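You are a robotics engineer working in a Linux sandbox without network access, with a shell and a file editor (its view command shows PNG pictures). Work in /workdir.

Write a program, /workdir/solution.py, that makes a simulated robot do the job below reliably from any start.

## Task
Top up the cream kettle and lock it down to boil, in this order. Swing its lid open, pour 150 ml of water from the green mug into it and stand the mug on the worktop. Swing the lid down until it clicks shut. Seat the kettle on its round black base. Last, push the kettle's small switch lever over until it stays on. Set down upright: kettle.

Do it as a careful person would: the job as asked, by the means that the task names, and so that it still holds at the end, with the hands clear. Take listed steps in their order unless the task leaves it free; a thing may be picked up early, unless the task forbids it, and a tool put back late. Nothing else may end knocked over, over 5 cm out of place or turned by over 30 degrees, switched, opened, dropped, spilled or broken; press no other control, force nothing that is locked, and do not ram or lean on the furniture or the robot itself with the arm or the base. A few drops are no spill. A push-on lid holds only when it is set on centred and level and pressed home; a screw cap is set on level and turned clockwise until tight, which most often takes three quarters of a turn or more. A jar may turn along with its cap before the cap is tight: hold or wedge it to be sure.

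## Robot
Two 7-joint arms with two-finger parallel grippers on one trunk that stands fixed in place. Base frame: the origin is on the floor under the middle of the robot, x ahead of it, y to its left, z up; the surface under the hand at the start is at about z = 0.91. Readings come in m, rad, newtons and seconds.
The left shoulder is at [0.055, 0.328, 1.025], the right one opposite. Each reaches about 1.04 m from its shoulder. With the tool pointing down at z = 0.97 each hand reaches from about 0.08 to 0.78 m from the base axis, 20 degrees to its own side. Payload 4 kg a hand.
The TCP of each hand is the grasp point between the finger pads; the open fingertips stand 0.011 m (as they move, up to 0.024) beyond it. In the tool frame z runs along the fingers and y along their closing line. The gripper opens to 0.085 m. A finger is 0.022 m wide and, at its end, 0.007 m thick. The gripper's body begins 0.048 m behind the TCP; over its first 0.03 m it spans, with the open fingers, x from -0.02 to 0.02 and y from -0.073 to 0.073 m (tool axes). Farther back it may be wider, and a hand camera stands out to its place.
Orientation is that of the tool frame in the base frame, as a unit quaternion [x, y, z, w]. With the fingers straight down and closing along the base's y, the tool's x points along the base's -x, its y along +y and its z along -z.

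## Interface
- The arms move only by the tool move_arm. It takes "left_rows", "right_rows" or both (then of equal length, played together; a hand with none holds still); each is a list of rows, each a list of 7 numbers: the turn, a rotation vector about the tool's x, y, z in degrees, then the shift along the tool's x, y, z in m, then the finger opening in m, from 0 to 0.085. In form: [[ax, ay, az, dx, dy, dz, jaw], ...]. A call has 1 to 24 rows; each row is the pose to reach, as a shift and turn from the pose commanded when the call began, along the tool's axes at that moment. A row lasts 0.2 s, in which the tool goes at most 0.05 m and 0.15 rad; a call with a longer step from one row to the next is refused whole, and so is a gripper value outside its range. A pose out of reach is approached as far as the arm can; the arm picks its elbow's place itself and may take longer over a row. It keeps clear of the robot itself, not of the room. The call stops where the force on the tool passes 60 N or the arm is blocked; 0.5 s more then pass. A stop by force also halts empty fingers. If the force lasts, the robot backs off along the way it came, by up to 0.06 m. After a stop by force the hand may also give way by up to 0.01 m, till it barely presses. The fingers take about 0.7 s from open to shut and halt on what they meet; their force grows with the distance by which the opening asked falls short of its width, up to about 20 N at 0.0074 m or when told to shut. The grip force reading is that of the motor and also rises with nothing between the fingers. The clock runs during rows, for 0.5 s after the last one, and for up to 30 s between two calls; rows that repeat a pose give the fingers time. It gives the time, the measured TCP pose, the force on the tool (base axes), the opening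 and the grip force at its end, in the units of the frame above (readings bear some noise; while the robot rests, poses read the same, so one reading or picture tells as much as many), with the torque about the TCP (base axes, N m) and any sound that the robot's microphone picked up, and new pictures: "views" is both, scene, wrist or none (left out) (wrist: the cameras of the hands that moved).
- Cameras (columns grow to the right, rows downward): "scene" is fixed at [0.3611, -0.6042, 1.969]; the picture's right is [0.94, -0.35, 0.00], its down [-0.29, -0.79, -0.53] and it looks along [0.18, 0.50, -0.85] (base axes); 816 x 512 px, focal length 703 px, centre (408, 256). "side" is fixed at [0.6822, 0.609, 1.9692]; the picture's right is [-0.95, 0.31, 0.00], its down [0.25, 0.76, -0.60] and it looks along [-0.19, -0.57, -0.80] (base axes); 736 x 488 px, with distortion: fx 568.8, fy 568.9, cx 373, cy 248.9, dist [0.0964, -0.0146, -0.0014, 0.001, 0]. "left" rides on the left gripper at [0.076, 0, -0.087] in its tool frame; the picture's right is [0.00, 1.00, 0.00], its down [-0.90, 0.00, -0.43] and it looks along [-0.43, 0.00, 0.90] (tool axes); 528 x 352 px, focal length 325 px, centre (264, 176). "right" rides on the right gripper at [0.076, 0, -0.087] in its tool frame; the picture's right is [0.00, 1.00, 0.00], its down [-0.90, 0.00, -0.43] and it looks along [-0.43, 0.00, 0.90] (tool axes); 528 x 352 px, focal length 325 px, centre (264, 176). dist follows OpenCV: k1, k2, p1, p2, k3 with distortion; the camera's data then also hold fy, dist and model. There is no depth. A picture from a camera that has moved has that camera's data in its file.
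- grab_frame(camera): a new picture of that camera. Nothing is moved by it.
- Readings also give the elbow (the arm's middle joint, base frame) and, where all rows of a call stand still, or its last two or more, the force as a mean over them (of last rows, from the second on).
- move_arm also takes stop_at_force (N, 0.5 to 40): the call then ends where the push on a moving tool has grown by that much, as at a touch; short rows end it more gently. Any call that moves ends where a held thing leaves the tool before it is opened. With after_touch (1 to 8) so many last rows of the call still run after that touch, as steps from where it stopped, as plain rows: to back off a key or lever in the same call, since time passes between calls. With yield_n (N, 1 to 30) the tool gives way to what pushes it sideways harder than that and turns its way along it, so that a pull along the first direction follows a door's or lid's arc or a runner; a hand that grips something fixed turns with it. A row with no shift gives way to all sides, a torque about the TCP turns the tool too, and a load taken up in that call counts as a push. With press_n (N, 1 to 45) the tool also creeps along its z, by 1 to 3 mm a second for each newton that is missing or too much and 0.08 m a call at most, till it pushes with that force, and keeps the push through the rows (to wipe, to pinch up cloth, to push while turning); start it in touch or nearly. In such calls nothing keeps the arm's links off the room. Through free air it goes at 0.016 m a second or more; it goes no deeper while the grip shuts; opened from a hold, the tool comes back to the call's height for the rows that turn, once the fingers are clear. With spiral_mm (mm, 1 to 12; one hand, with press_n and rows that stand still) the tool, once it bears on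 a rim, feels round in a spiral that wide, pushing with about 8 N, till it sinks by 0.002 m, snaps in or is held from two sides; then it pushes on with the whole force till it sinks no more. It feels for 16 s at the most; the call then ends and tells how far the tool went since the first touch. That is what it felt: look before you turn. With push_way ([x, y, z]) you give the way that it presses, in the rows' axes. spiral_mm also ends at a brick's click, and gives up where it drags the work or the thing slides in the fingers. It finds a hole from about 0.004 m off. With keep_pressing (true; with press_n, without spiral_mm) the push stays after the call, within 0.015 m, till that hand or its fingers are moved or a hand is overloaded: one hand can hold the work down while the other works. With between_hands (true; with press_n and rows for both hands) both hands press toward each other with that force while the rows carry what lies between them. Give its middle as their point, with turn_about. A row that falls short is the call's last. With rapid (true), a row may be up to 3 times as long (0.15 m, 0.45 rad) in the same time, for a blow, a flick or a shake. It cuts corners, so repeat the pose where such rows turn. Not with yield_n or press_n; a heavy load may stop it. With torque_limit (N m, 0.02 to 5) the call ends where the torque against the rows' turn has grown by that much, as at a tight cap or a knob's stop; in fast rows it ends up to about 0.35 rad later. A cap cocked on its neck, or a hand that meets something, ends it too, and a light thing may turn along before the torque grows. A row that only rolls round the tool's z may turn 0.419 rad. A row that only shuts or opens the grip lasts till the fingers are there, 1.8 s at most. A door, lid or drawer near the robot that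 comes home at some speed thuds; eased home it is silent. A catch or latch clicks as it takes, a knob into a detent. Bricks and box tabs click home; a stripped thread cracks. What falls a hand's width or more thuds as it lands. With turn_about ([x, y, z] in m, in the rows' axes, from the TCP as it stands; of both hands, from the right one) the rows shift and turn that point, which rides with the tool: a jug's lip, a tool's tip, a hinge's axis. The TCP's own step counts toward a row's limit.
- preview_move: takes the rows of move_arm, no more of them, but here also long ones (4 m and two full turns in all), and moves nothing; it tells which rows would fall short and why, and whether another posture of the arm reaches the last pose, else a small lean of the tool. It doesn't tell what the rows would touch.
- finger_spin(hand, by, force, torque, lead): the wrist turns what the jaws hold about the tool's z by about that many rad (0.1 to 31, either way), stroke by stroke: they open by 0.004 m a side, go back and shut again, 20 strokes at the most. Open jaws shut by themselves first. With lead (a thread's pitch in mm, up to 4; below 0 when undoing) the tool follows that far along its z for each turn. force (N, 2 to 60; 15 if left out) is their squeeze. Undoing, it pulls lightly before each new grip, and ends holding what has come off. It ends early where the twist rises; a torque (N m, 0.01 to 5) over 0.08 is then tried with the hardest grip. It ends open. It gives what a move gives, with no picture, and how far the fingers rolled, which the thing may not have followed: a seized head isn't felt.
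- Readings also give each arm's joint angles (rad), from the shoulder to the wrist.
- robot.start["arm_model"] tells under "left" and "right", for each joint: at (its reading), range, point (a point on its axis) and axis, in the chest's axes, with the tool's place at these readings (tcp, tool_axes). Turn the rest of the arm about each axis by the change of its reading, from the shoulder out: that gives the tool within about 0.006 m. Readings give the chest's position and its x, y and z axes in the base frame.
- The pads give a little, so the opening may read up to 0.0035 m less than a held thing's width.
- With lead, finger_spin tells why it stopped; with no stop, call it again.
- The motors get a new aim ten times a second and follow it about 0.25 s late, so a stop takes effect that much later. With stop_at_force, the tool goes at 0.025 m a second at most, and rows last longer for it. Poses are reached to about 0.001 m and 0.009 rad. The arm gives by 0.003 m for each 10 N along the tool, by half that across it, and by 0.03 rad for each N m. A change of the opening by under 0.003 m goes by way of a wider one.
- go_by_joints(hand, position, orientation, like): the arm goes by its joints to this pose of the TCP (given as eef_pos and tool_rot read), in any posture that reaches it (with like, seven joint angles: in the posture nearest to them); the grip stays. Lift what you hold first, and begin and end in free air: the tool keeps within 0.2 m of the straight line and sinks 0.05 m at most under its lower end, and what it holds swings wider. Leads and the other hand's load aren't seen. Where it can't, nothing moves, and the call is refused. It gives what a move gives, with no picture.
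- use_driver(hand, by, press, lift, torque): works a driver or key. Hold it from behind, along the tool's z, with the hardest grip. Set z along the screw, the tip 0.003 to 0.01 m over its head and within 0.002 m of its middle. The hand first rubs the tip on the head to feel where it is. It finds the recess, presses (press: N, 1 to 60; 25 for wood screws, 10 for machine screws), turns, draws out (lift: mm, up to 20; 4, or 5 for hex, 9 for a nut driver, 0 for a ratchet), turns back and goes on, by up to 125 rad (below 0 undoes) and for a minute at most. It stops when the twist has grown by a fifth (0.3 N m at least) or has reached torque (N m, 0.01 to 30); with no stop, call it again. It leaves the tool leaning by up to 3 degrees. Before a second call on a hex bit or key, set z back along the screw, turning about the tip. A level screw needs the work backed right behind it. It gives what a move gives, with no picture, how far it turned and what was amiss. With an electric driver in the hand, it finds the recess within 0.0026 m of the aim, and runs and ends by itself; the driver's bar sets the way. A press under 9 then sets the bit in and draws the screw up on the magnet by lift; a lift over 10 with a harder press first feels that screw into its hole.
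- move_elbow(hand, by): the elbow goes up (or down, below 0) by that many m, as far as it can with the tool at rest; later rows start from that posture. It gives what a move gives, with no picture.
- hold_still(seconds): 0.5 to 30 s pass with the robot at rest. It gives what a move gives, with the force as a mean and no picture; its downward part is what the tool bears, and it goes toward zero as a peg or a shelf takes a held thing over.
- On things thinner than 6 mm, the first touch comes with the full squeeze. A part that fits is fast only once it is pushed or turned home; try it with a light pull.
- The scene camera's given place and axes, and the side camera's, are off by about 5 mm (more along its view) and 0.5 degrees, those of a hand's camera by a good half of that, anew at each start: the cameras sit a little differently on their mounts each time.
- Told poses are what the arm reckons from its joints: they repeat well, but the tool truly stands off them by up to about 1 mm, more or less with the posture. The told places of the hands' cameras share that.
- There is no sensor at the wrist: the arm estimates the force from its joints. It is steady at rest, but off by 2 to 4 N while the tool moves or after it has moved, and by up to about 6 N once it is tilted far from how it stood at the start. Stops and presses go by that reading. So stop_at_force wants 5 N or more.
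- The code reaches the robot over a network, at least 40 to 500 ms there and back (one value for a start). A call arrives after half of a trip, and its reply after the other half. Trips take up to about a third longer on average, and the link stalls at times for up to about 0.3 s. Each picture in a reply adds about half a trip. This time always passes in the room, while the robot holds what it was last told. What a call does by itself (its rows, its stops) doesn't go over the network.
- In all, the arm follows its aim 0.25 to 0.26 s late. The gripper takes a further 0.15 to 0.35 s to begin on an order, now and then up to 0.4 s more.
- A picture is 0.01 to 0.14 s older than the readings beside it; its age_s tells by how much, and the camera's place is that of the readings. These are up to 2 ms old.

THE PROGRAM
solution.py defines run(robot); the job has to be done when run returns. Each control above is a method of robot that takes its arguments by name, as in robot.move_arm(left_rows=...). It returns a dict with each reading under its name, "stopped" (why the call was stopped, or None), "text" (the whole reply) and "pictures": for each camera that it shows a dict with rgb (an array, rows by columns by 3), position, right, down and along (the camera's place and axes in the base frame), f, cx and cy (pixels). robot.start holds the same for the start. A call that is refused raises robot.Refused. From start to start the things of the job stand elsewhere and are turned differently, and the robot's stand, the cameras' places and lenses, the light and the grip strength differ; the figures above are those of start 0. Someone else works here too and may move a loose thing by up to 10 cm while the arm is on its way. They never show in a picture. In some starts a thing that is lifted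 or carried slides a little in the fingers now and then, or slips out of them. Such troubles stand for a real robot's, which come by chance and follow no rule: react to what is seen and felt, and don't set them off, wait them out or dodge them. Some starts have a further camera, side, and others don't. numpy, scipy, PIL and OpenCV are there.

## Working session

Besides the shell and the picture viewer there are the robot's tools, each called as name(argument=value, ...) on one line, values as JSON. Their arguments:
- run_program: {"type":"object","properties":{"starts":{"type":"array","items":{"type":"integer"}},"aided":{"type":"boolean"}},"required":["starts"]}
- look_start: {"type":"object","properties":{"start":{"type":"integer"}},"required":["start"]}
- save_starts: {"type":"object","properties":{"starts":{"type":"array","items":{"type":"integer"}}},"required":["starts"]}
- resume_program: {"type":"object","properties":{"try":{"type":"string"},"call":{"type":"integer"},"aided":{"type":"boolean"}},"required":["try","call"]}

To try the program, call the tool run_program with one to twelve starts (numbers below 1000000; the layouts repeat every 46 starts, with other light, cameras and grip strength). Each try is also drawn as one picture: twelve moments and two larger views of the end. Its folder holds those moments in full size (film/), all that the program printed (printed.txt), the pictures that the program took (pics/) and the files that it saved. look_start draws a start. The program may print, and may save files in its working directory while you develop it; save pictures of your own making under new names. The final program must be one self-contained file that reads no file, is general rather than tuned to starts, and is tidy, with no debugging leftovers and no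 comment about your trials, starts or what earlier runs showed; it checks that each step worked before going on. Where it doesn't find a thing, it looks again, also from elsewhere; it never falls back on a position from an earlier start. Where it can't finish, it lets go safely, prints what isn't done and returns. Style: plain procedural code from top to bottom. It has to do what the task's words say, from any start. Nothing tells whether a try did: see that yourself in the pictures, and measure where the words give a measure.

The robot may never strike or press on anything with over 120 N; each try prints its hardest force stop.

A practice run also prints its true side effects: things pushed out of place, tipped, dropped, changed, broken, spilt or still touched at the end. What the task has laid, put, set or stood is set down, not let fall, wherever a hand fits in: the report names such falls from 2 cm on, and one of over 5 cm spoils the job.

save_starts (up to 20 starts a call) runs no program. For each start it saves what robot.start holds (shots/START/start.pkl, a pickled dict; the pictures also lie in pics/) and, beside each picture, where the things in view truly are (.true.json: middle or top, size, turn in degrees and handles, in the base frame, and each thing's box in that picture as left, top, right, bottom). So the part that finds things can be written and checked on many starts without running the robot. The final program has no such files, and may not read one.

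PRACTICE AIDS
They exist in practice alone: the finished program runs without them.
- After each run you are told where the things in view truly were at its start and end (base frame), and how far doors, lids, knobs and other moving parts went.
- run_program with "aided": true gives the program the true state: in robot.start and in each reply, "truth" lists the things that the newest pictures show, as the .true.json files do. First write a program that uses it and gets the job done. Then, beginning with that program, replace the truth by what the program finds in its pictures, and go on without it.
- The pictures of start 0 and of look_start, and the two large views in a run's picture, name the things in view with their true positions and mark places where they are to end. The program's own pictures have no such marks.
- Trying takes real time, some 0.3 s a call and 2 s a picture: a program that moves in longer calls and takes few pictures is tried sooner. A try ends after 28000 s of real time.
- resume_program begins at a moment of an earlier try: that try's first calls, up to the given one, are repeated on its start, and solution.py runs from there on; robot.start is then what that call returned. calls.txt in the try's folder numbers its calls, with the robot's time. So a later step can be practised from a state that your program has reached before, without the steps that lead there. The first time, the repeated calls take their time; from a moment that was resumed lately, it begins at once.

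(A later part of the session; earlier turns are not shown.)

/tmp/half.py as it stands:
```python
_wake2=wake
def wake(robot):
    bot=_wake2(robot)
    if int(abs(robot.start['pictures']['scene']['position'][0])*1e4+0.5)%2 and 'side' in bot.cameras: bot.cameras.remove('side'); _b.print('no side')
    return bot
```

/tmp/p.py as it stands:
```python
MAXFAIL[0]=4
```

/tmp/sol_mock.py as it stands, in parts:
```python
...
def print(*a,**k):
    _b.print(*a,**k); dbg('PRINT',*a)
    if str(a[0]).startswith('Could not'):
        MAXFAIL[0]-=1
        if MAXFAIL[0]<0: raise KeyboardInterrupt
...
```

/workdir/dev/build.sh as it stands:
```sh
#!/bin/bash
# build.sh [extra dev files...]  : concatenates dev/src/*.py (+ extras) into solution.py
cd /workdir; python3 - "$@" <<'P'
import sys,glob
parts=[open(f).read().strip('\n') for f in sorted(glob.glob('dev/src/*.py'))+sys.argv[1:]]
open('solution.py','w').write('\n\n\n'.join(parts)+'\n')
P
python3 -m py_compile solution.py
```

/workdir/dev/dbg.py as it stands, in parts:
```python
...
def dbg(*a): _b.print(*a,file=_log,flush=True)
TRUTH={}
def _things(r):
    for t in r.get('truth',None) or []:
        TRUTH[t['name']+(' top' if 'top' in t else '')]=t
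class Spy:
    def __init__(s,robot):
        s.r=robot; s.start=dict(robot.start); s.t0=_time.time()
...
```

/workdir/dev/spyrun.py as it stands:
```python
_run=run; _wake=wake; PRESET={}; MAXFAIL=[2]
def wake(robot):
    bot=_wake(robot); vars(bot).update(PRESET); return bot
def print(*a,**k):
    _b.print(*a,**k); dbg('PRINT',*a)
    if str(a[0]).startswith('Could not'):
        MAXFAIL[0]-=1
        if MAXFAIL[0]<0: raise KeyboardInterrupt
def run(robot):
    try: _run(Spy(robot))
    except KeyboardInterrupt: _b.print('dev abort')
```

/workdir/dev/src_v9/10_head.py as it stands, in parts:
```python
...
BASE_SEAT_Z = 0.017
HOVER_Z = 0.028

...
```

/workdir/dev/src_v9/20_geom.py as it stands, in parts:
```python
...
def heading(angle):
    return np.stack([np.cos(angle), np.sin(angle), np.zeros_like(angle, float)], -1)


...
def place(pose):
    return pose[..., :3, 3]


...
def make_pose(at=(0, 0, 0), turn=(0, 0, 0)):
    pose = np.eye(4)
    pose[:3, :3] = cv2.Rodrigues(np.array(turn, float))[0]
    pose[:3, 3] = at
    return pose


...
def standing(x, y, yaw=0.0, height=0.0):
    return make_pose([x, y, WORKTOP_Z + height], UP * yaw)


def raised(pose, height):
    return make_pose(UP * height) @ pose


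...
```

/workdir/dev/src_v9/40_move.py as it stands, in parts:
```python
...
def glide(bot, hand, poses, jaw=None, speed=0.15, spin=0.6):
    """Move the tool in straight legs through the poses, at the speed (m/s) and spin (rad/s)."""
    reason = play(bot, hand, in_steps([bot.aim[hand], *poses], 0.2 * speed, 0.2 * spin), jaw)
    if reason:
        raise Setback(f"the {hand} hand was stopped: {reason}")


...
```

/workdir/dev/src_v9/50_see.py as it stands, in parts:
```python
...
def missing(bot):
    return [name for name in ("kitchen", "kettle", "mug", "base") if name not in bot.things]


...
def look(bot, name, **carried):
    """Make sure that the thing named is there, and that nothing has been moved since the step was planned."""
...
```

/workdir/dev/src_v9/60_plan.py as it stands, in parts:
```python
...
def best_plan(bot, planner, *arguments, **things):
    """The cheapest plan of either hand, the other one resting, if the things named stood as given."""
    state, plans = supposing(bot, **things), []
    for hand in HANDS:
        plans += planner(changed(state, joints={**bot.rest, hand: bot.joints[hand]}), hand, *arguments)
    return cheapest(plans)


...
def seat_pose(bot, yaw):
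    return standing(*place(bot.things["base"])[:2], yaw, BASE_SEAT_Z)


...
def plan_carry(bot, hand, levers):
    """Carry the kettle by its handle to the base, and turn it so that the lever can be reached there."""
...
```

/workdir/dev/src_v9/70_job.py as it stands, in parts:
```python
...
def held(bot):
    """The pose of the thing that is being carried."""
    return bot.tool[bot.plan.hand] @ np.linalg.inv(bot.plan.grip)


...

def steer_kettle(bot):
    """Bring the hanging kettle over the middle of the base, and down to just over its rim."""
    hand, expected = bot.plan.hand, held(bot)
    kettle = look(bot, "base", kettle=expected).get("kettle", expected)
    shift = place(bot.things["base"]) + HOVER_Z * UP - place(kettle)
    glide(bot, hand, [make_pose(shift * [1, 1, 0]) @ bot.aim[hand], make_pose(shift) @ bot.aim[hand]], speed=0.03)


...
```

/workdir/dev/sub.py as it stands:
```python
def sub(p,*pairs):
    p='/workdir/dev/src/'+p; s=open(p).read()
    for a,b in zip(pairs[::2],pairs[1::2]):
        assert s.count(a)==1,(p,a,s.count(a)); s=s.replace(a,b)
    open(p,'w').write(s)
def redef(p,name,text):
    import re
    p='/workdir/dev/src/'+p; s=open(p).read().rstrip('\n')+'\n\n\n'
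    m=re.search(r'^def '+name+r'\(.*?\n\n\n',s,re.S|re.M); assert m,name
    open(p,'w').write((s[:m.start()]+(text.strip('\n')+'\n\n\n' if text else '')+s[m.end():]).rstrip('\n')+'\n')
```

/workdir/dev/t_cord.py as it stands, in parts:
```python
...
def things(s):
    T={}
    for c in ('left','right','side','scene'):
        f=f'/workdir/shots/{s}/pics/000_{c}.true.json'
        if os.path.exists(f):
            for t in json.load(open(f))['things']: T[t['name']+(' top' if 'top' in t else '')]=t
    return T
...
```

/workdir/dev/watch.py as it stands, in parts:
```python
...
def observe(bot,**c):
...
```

View /workdir/view/a.png

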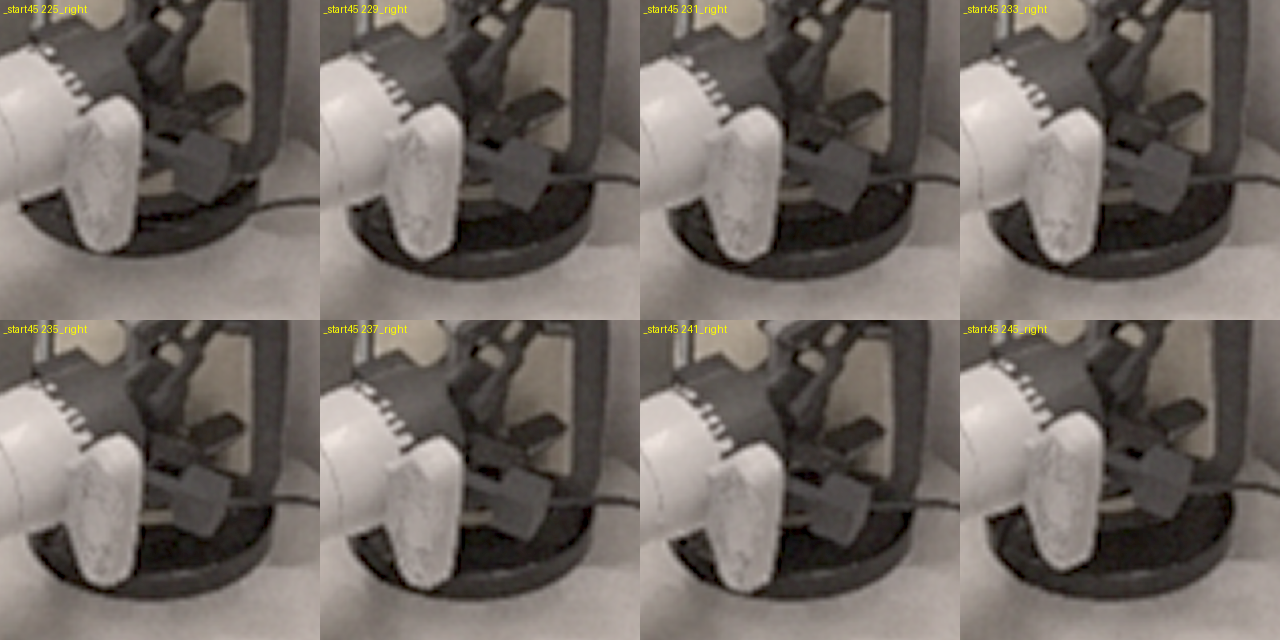

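```bash
cd /workdir/dev; cat > t_jump.py <<'EOF'
import re,glob,numpy as np,sys
for run in sorted(sum([glob.glob(f'/workdir/runs/{p}*') for p in sys.argv[1:]],[])):
    last={}; act='start'; k=0; out=[]
    for l in open(run+'/log.txt'):
        if l.startswith('BEGIN'): act=l.split()[1]; k=0
        if l.startswith('    SEE'):
            k+=1
            for a,x,y,w in re.findall(r'(\w{3}) (-?[\d.]+),(-?[\d.]+)(?: y(-?\d+))?',l):
                p=np.array([float(x),float(y)]); handled=k>2 and (a=='mug' and act=='take_mug' or a=='ket' and act in('slide_kettle','carry_kettle'))
                if a in last and not handled and np.linalg.norm(p-last[a])>0.012: out.append(f'{act[:8]}{k}:{a} {np.linalg.norm(p-last[a])*1000:.0f}')
                last[a]=p
    if out: print(run[14:],int(run.split('start')[1])%46,*out)
EOF
python3 t_jump.py 038 039 040 041 042 043
```

```text
038_start10 10 carry_ke1:mug 3162 carry_ke1:mil 2236 carry_ke1:ket 2000 carry_ke1:bas 2000 carry_ke2:mug 1000 carry_ke2:mil 2236 carry_ke2:ket 1414 carry_ke2:bas 1000 carry_ke3:mug 2000 carry_ke3:mil 1414 carry_ke3:bas 2236 carry_ke4:mug 3606 carry_ke4:mil 2236 carry_ke4:bas 2236 carry_ke5:mug 2236 carry_ke5:mil 2000 carry_ke5:bas 2000 switch_o1:mug 1000 switch_o1:mil 2000 switch_o1:ket 2000 switch_o1:bas 1000 switch_o2:mug 1000 switch_o2:mil 1414 switch_o2:ket 1000 switch_o2:bas 1000
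038_start23 23 carry_ke1:mug 1000 carry_ke1:mil 1000 carry_ke1:mil 1000
038_start27 27 slide_ke1:mug 1000 slide_ke1:mil 1414 slide_ke1:ket 1000 slide_ke1:bas 2236 slide_ke2:mug 1414 slide_ke2:bas 1000 slide_ke3:mug 1000 slide_ke3:mil 1000 slide_ke3:bas 1000 take_mug1:mug 2828 take_mug1:mil 3000 take_mug1:ket 2236 take_mug1:bas 3606 take_mug2:mug 1000 take_mug2:mil 1000 take_mug2:bas 1000 take_mug3:mil 3162 take_mug3:ket 2236 take_mug3:bas 4243 carry_ke1:mug 2236 carry_ke1:mil 2000 carry_ke1:ket 1414 carry_ke1:bas 2236 carry_ke2:ket 1000 carry_ke3:mug 7211 carry_ke3:mil 6403 carry_ke3:bas 7810 carry_ke4:mug 2236 carry_ke4:mil 2236 carry_ke4:bas 2000 carry_ke5:mug 6083 carry_ke5:mil 5099 carry_ke5:bas 7280 switch_o1:mug 2236 switch_o1:mil 3162 switch_o1:ket 3162 switch_o1:bas 2000 switch_o2:mug 1414 switch_o2:mil 1000 switch_o2:ket 1000
038_start7 7 slide_ke1:ket 1000 slide_ke1:bas 1000 slide_ke2:mil 1414 slide_ke2:ket 1000 slide_ke2:bas 1000 slide_ke3:mug 1000 slide_ke3:mil 1414 slide_ke3:bas 1000 take_mug1:mug 1414 take_mug1:mil 1000 take_mug1:ket 1414 take_mug1:bas 1000 take_mug2:mug 1000 take_mug2:mil 1000 take_mug2:bas 1000 take_mug3:mil 1414 take_mug3:ket 1000 take_mug3:bas 1000 carry_ke1:mug 2236 carry_ke1:mil 1414 carry_ke1:ket 1000 carry_ke1:bas 1414 carry_ke2:mug 1414 carry_ke2:mil 1000 carry_ke3:mug 1414 carry_ke3:mil 1414 carry_ke3:bas 1000 carry_ke4:mil 1000 carry_ke4:bas 3000 carry_ke5:mug 1000 carry_ke5:mil 1414 carry_ke5:bas 2236 switch_o1:mug 1000 switch_o1:mil 3000 switch_o1:ket 2236 switch_o1:bas 2236 switch_o2:mug 2236 switch_o2:mil 1414 switch_o2:ket 1000
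039_start184033 33 carry_ke1:mil 12
```

```bash
cd /workdir/dev; cat > /tmp/e.py <<'EOF'
from sub import *
redef('70_job.py','steer_kettle','''
def can_still_land(bot):
    """Whether the kettle can be seated as it is held, and switched on, with the things where they are by now."""
    plan = bot.plan
    levers = {plan.yaw: best_plan(bot, plan_press, kettle=seat_pose(bot, plan.yaw)).cost}
    return any(other.side == plan.side for other in plan_carry(bot, plan.hand, levers))


def shift_to_base(bot):
    """The level shift that takes the hanging kettle over the middle of the base."""
    expected = held(bot)
    try:
        seen = look(bot, "base", kettle=expected)
    except Setback:
        if missing(bot) or not can_still_land(bot):
            raise
        bot.planned = dict(bot.things)
        seen = look(bot, "base", kettle=expected)
    return (place(seen["base"]) - place(seen.get("kettle", expected))) * [1, 1, 0]


def land_kettle(bot, spot):
    """Lower the kettle, which hangs over the spot, into the base's rim, again if it misses; gives where it is then."""
    hand, grip = bot.plan.hand, bot.plan.grip
    for again in (False, True, True):
        shift = shift_to_base(bot)
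        if again and np.linalg.norm(shift) < 0.009:
            break
        over, spot = raised(bot.aim[hand], HOVER * again), make_pose(shift) @ spot
        glide(bot, hand, [over, make_pose(shift) @ over, raised(spot, HOVER) @ grip], speed=0.03)
        glide(bot, hand, [raised(spot, -0.003) @ grip], speed=0.015)
    return spot
''')
sub('70_job.py','''        steer_kettle(bot)
        spot, way_back = standing(*place(bot.aim[hand] @ np.linalg.inv(plan.grip))[:2], plan.yaw, BASE_SEAT_Z), []
''','''        spot, way_back = land_kettle(bot, plan.path[6] @ np.linalg.inv(plan.grip)), []
''')
sub('10_head.py','HOVER_Z = 0.028','HOVER = 0.018')
EOF
PYTHONPATH=. python3 /tmp/e.py; sed -i 's/steer_kettle/land_kettle/g' watch.py; grep -n "def carry_kettle" -A26 src/70_job.py
```

```text
233:def carry_kettle(bot, plan):
234-    """Hook the kettle and set it on its base; after a setback it is taken back to where it stood."""
235-    path = reach(bot, plan, "kettle")
236-    hand, spot, way_back = plan.hand, bot.things["kettle"], []
237-    set_jaw(bot, hand, JAW_OPEN)
238-    unladen = bot.force[hand][2]
239-    try:
240-        glide(bot, hand, [*hooking_poses(spot, plan.side), path[3]], speed=0.025, spin=0.15)
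241-        way_back = [path[3]]
242-        if unladen - bot.force[hand][2] < 6:
243-            raise Setback("the kettle does not hang on the fingers")
244-        look(bot, "base", kettle=held(bot))
245-        for station in plan.path[4:6]:
246-            glide(bot, hand, [station], speed=0.07, spin=0.3)
247-            way_back.insert(0, station)
248-        spot, way_back = land_kettle(bot, plan.path[6] @ np.linalg.inv(plan.grip)), []
249-    finally:
250-        glide(bot, hand, way_back, speed=0.07, spin=0.3)
251-        glide(bot, hand, hooking_poses(spot, plan.side)[::-1], speed=0.015, spin=0.15)
252-        bot.things["kettle"] = spot
253-
254-
255-def seat_kettle(bot):
256-    levers = lever_costs(bot)
257-    if rearrange(bot, slide_toward(bot, place_to_carry_from(bot, levers))):
258-        return
259-    plan = best_plan(bot, plan_carry, levers)
```

```bash
cd /workdir/dev; cat > /tmp/r.py <<'EOF'
MAXFAIL[0]=1
PRESET.update(poured=150,clicks=1,cameras=['scene','right','left'])
EOF
python3 - <<'EOF'
s=open('dbg.py').read()
s=s.replace("""        TRUTH[t['name']+(' top' if 'top' in t else '')]=t
""","""        TRUTH[t['name']+(' top' if 'top' in t else '')]=t
        if t['name']=='kettle base' and 'centre' in t: TRUTH['kettle base top']=dict(top=t['centre'],yaw=(t['yaw']+360)%360-180)
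""")
open('dbg.py','w').write(s)
EOF
./build.sh dev/dbg.py dev/spyrun.py dev/watch.py /tmp/r.py
```

```text
(no output)
```

resume_program(try="044_start45", call=158, aided=true)

```text
start 45: the program ran to its end; ended at 456 s after 62 calls; force stops 0; side effects: none; picture: runs/049_start45/film.png
truly, at the start (base frame, m): kettle lid middle [0.521, -0.213, 1.109], turned to -0.0 degrees (shut 0.0, open 82.0); mug middle [0.457, 0.238, 0.957], turned 72.0 degrees; kettle middle [0.547, -0.225, 1.008], turned -25.0 degrees; left kitchen unit worktop top [0.638, -0.047, 0.91], turned -90.0 degrees; kettle base top [0.806, 0.247, 0.927], turned -95.0 degrees; kettle switch middle [0.528, -0.323, 0.932], turned to -0.0 degrees (shut 0.0, open 14.0); microwave power dial middle [0.46, 0.477, 1.044], turned to 180.0 degrees (shut 0.0, open 180.0); microwave timer dial middle [0.46, 0.477, 0.947], turned to 0.0 degrees (shut 0.0, open 300.0); microwave door middle [0.488, 0.706, 0.991], turned to 0.0 degrees (shut 0.0, open 100.0)
truly, at the end (base frame, m): kettle lid middle [0.81, 0.243, 1.125], turned to -0.0 degrees (shut 0.0, open 82.0); mug middle [0.456, 0.24, 0.957], turned 73.0 degrees; kettle middle [0.814, 0.215, 1.024], turned -80.0 degrees; left kitchen unit worktop top [0.638, -0.047, 0.91], turned -90.0 degrees; kettle base top [0.812, 0.243, 0.927], turned -72.0 degrees; kettle switch middle [0.724, 0.176, 0.939], turned to 14.0 degrees (shut 0.0, open 14.0); microwave power dial middle [0.46, 0.477, 1.044], turned to 180.0 degrees (shut 0.0, open 180.0); microwave timer dial middle [0.46, 0.477, 0.947], turned to 0.0 degrees (shut 0.0, open 300.0); microwave door middle [0.488, 0.706, 0.991], turned to 0.0 degrees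 (shut 0.0, open 100.0)
truly, parts that move: kettle lid turns from 0 (shut) to 82 (open) degrees: -0 at the start, -0 to -0 on the way, -0 at the end; kettle switch turns from 0 (shut) to 14 (open) degrees: -0 at the start, -0 to 14 on the way, 14 at the end; microwave power dial turns from 0 (shut) to 180 (open) degrees: 180 at the start, 180 to 180 on the way, 180 at the end; microwave timer dial turns from 0 (shut) to 300 (open) degrees: 0 at the start, 0 to 0 on the way, 0 at the end; microwave door turns from 0 (shut) to 100 (open) degrees: 0 at the start, 0 to 0 on the way, 0 at the end
Done, with 150 ml poured.
```

```bash
cd /workdir/dev; ./build.sh; r=$(ls ../runs | tail -1); echo $r; sed -e 's/ q \[[^]]*\]//; s/ T \[[^]]*\]//; s/kit [^|]*| //; s/mil [^|]*| //' ../runs/$r/log.txt | grep -v "swing<\|pause<" | cut -c1-200 | tail -n +13 | head -26
```

```text
049_start45
  #23 396.1 (140) mo carry_kettle<seat_kettle l [0.8292, 0.1603, 1.1093] F [-0.5, -5.2, -16.5] w 0.0844 0.0
    SEE ket -1,-5,-4 t1.0 y-0.2 | bas -1,-4 | mug 1,-1 y0.5 lid 0 -0.0 0.5s
  #27 400.2 (158) mo land_kettle<land_kettle l [0.8235, 0.1589, 1.0648] F [0.3, -6.2, -15.9] w 0.0844 0.2
  #28 402.5 (166) mo land_kettle<land_kettle l [0.8238, 0.1576, 1.0463] F [0.4, -7.9, -12.0] w 0.084 0.1
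    SEE ket 0,-3,-4 t1.0 y-0.2 | bas -4,-2 | mug -3,0 y-2.2 lid 0 -0.0 0.5s
    STEER  B[0.812, 0.242, 0.922] -72.0 [0.8062 0.2462 0.9265] ypr [-81.3   0.3  -0.4]
  #32 406.8 (197) mo carry_kettle<seat_kettle l [0.823, 0.1605, 1.0367] F [0.0, -2.9, -2.7] w 0.0847 0.2
  #33 408.1 (204) mo set_jaw<let_go l [0.8231, 0.1597, 1.0374] F [-1.0, -3.4, -1.6] w 0.06 0.0
  #34 410.6 (213) mo let_go<stand_back l [0.7349, 0.1435, 1.0971] F [-0.9, -4.3, -2.5] w 0.06 0.1
    SEE ket -0,4,-1 t0.9 y0.5 | bas -0,3 | mug 0,7 y-0.9 | OFFSEAT 6.9 true 5.0 [0.8084 0.2463 0.926 ] ypr [-80.   0.   0.] B[0.812, 0.243, 0.927] -72.0 lid 0 -0.0 0.7s
BEGIN switch_on right 0.6
  #41 423.1 (244) mo set_jaw<begin r [0.4072, -0.4398, 1.3413] F [0.19, 0.86, 3.1] w 0.0 25.8
    SEE ket -3,-0,-1 t0.6 y0.5 | bas -2,-1 | mug -3,4 y-0.9 | OFFSEAT 7.3 true 5.0 [0.8084 0.2463 0.926 ] ypr [-80.   0.   0.] B[0.812, 0.243, 0.921] -72.0 lid 0 -0.0 0.6s
  #48 435.8 (275) mo feel<reach r [0.6975, 0.1538, 1.0137] F [0.5, 1.7, 3.2] w 0.0 25.6
    SEE ket -3,-2,0 t0.7 y0.5 | bas -2,-3 | mug -3,3 y-1.6 | OFFSEAT 6.5 true 5.0 [0.8084 0.2463 0.926 ] ypr [-80.   0.   0.] B[0.812, 0.243, 0.921] -72.0 lid 0 -0.0 0.6s
  #52 439.4 (286) mo feel<reach r [0.7122, 0.1634, 0.9896] F [-0.2, 0.9, 1.5] w 0.0 25.4
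  #53 442.9 (294) mo feel<switch_on r [0.7123, 0.1635, 0.9636] F [0.5, 0.5, 3.9] w 0.0 24.6 heard: click
  #54 446.4 (301) mo switch_on r [0.6737, 0.13, 1.1038] F [-0.1, 0.3, 0.7] w 0.0 25.6
  #55 448.3 (305) mo set_jaw<switch_on r [0.6738, 0.1301, 1.104] F [-0.3, 0.47, 1.37] w 0.0448 0.0
    LAMP True
    SEE ket -0,5,-1 t0.9 y0.5 | bas -0,3 | mug 0,6 y-0.7 | OFFSEAT 7.0 true 5.0 [0.8084 0.2463 0.926 ] ypr [-80.   0.   0.] B[0.812, 0.243, 0.927] -72.0 lid 0 -0.0 0.7s
PRINT Done, with 150 ml poured.
```

```bash
cd /workdir/dev; cat > /tmp/r3.py <<'EOF'
_stb=shift_to_base; _n=[0]
def shift_to_base(bot):
    _n[0]+=1
    if _n[0]!=2: return _stb(bot)
    hand=bot.plan.hand; low=bot.aim[hand]; base=bot.things['base']; up=raised(low,0.02)
    for d,a in ((0.014,90),(0.014,200),(0.02,300),(0.022,20),(0.035,250),(0.04,140),(0.06,200),(0.03,80)):
        m=make_pose(d*heading(np.radians(a)))
        glide(bot,hand,[raised(bot.aim[hand],0.008),m@up,m@raised(low,0.011)],speed=0.04)
        bot.things['base']=m@base; dbg('    STEER offset',d,a); observe(bot,kettle=held(bot))
    glide(bot,hand,[m@low],speed=0.015)
    bot.things['base']=bot.planned['base']=m@base
    global _off; _off=place(m); return _stb(bot)
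EOF
python3 - <<'EOF'
s=open('/tmp/r3.py').read()
s+='''
def land_kettle(bot, spot):
    hand, grip = bot.plan.hand, bot.plan.grip
    for k,again in enumerate((False, True, True)):
        shift = shift_to_base(bot); dbg('    STEER shift',shift)
        if k==1: spot=make_pose(_off)@spot
        if again and np.linalg.norm(shift) < 0.009:
            break
        over, spot = raised(bot.aim[hand], HOVER * again), make_pose(shift) @ spot
        glide(bot, hand, [over, make_pose(shift) @ over, raised(spot, HOVER) @ grip], speed=0.03)
        glide(bot, hand, [raised(spot, -0.003) @ grip], speed=0.015)
    return spot
'''
open('/tmp/r3.py','w').write(s)
EOF
./build.sh dev/dbg.py dev/spyrun.py dev/watch.py /tmp/r.py /tmp/r3.py
```

```text
(no output)
```

resume_program(try="044_start45", call=158, aided=true)

```text
start 45: the program ran to its end; ended at 508 s after 106 calls; force stops 0; side effects: none; picture: runs/050_start45/film.png
truly, at the start (base frame, m): kettle lid middle [0.521, -0.213, 1.109], turned to -0.0 degrees (shut 0.0, open 82.0); mug middle [0.457, 0.238, 0.957], turned 72.0 degrees; kettle middle [0.547, -0.225, 1.008], turned -25.0 degrees; left kitchen unit worktop top [0.638, -0.047, 0.91], turned -90.0 degrees; kettle base top [0.806, 0.247, 0.927], turned -95.0 degrees; kettle switch middle [0.528, -0.323, 0.932], turned to -0.0 degrees (shut 0.0, open 14.0); microwave power dial middle [0.46, 0.477, 1.044], turned to 180.0 degrees (shut 0.0, open 180.0); microwave timer dial middle [0.46, 0.477, 0.947], turned to 0.0 degrees (shut 0.0, open 300.0); microwave door middle [0.488, 0.706, 0.991], turned to 0.0 degrees (shut 0.0, open 100.0)
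truly, at the end (base frame, m): kettle lid middle [0.748, 0.194, 1.125], turned to -0.0 degrees (shut 0.0, open 82.0); mug middle [0.456, 0.24, 0.957], turned 73.0 degrees; kettle middle [0.752, 0.166, 1.024], turned -81.0 degrees; left kitchen unit worktop top [0.638, -0.047, 0.91], turned -90.0 degrees; kettle base top [0.747, 0.195, 0.927], turned -49.0 degrees; kettle switch middle [0.661, 0.128, 0.939], turned to 13.8 degrees (shut 0.0, open 14.0); microwave power dial middle [0.46, 0.477, 1.044], turned to 180.0 degrees (shut 0.0, open 180.0); microwave timer dial middle [0.46, 0.477, 0.947], turned to 0.0 degrees (shut 0.0, open 300.0); microwave door middle [0.488, 0.706, 0.991], turned to 0.0 degrees (shut 0.0, open 100.0)
truly, parts that move: kettle lid turns from 0 (shut) to 82 (open) degrees: -0 at the start, -0 to -0 on the way, -0 at the end; kettle switch turns from 0 (shut) to 14 (open) degrees: -0 at the start, -0 to 14 on the way, 13.8 at the end; microwave power dial turns from 0 (shut) to 180 (open) degrees: 180 at the start, 180 to 180 on the way, 180 at the end; microwave timer dial turns from 0 (shut) to 300 (open) degrees: 0 at the start, 0 to 0 on the way, 0 at the end; microwave door turns from 0 (shut) to 100 (open) degrees: 0 at the start, 0 to 0 on the way, 0 at the end
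Done, with 150 ml poured.
```

```bash
cd /workdir/dev; ./build.sh; r=$(ls ../runs | tail -1); echo $r; grep -E "SEE|STEER|PRINT" ../runs/$r/log.txt | sed -e 's/kit [^|]*| //; s/mil [^|]*| //; s/mug [^|l]*//' | cut -c1-170 | tail -n +5 | head -26
```

```text
050_start45
    SEE ket -1,-5,-4 t1.0 y-0.1 | bas -1,-3 | lid 0 -0.0 0.5s
    STEER shift [-0.006  -0.0004 -0.    ]
    STEER offset 0.014 90
    SEE ket -0,-4,-4 t1.1 y-0.7 | bas -3,-1 | lid 0 -0.0 0.5s
    STEER offset 0.014 200
    SEE ket 0,-3,-4 t1.2 y-0.4 | bas -5,-3 | lid 0 -0.0 0.6s
    STEER offset 0.02 300
    SEE ket -1,-4,-4 t0.4 y-0.5 | bas 0,-4 | lid 0 -0.0 0.5s
    STEER offset 0.022 20
    SEE ket -1,-4,-5 t1.1 y-0.6 | bas -0,-1 | lid 0 -0.0 0.5s
    STEER offset 0.035 250
    SEE ket 2,-3,-5 t1.5 y-1.4 | bas -5,-6 | lid 0 -0.0 0.5s
    STEER offset 0.04 140
    SEE ket 1,-3,-3 t1.0 y-0.6 | | bas -4,-2 lid 0 -0.0 1.2s
    STEER offset 0.06 200
    SEE ket 1,-3,-2 t1.3 y-0.4 | | bas -4,-3 lid 0 -0.0 1.4s
    STEER offset 0.03 80
    SEE ket 1,-3,-3 t0.6 y-0.7 | | bas -0,-1 lid 0 -0.0 1.3s
    SEE ket 1,-3,-3 t0.6 y-0.7 | | bas -0,-1 lid 0 -0.0 1.3s
    SEE ket -0,-3,-4 t0.4 y-0.3 | | bas -1,-1 lid 0 -0.0 0.5s
    STEER shift [-0.037  -0.0566 -0.    ]
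    SEE ket -0,-3,-3 t0.5 y-0.4 | | bas -0,-1 lid 0 -0.0 0.5s
    SEE ket -0,-3,-4 t0.5 y-0.7 | | bas -1,-2 lid 0 -0.0 0.5s
    STEER shift [-0.029  -0.0248 -0.    ]
    SEE ket -2,5,-1 t1.4 y0.7 | | bas -1,2 | OFFSEAT 5.8 true 2.1 [0.747  0.1968 0.926 ] ypr [-80.8   0.    0. ] B[0.747, 0.195, 0.927] -49.0 lid 0 -0.0 0.6s
    SEE ket -6,2,-0 t1.2 y0.8 | | bas -4,-0 | OFFSEAT 5.3 true 2.1 [0.747  0.1968 0.926 ] ypr [-80.8   0.    0. ] B[0.747, 0.195, 0.921] -49.0 lid 0 -0.0 0.6s
```

```bash
cd /workdir/dev; ./build.sh dev/dbg.py dev/spyrun.py dev/watch.py /tmp/p.py /tmp/half.py; python3 -c "
import numpy as np
r=np.random.default_rng(5)
print([int(l+46*r.integers(100,20000)) for l in (45,45,45,44,44,2,3,12,13,18,32,33)])"
```

```text
[618653, 741519, 25345, 744232, 433824, 476286, 581489, 266214, 901245, 53976, 259012, 355567]
```

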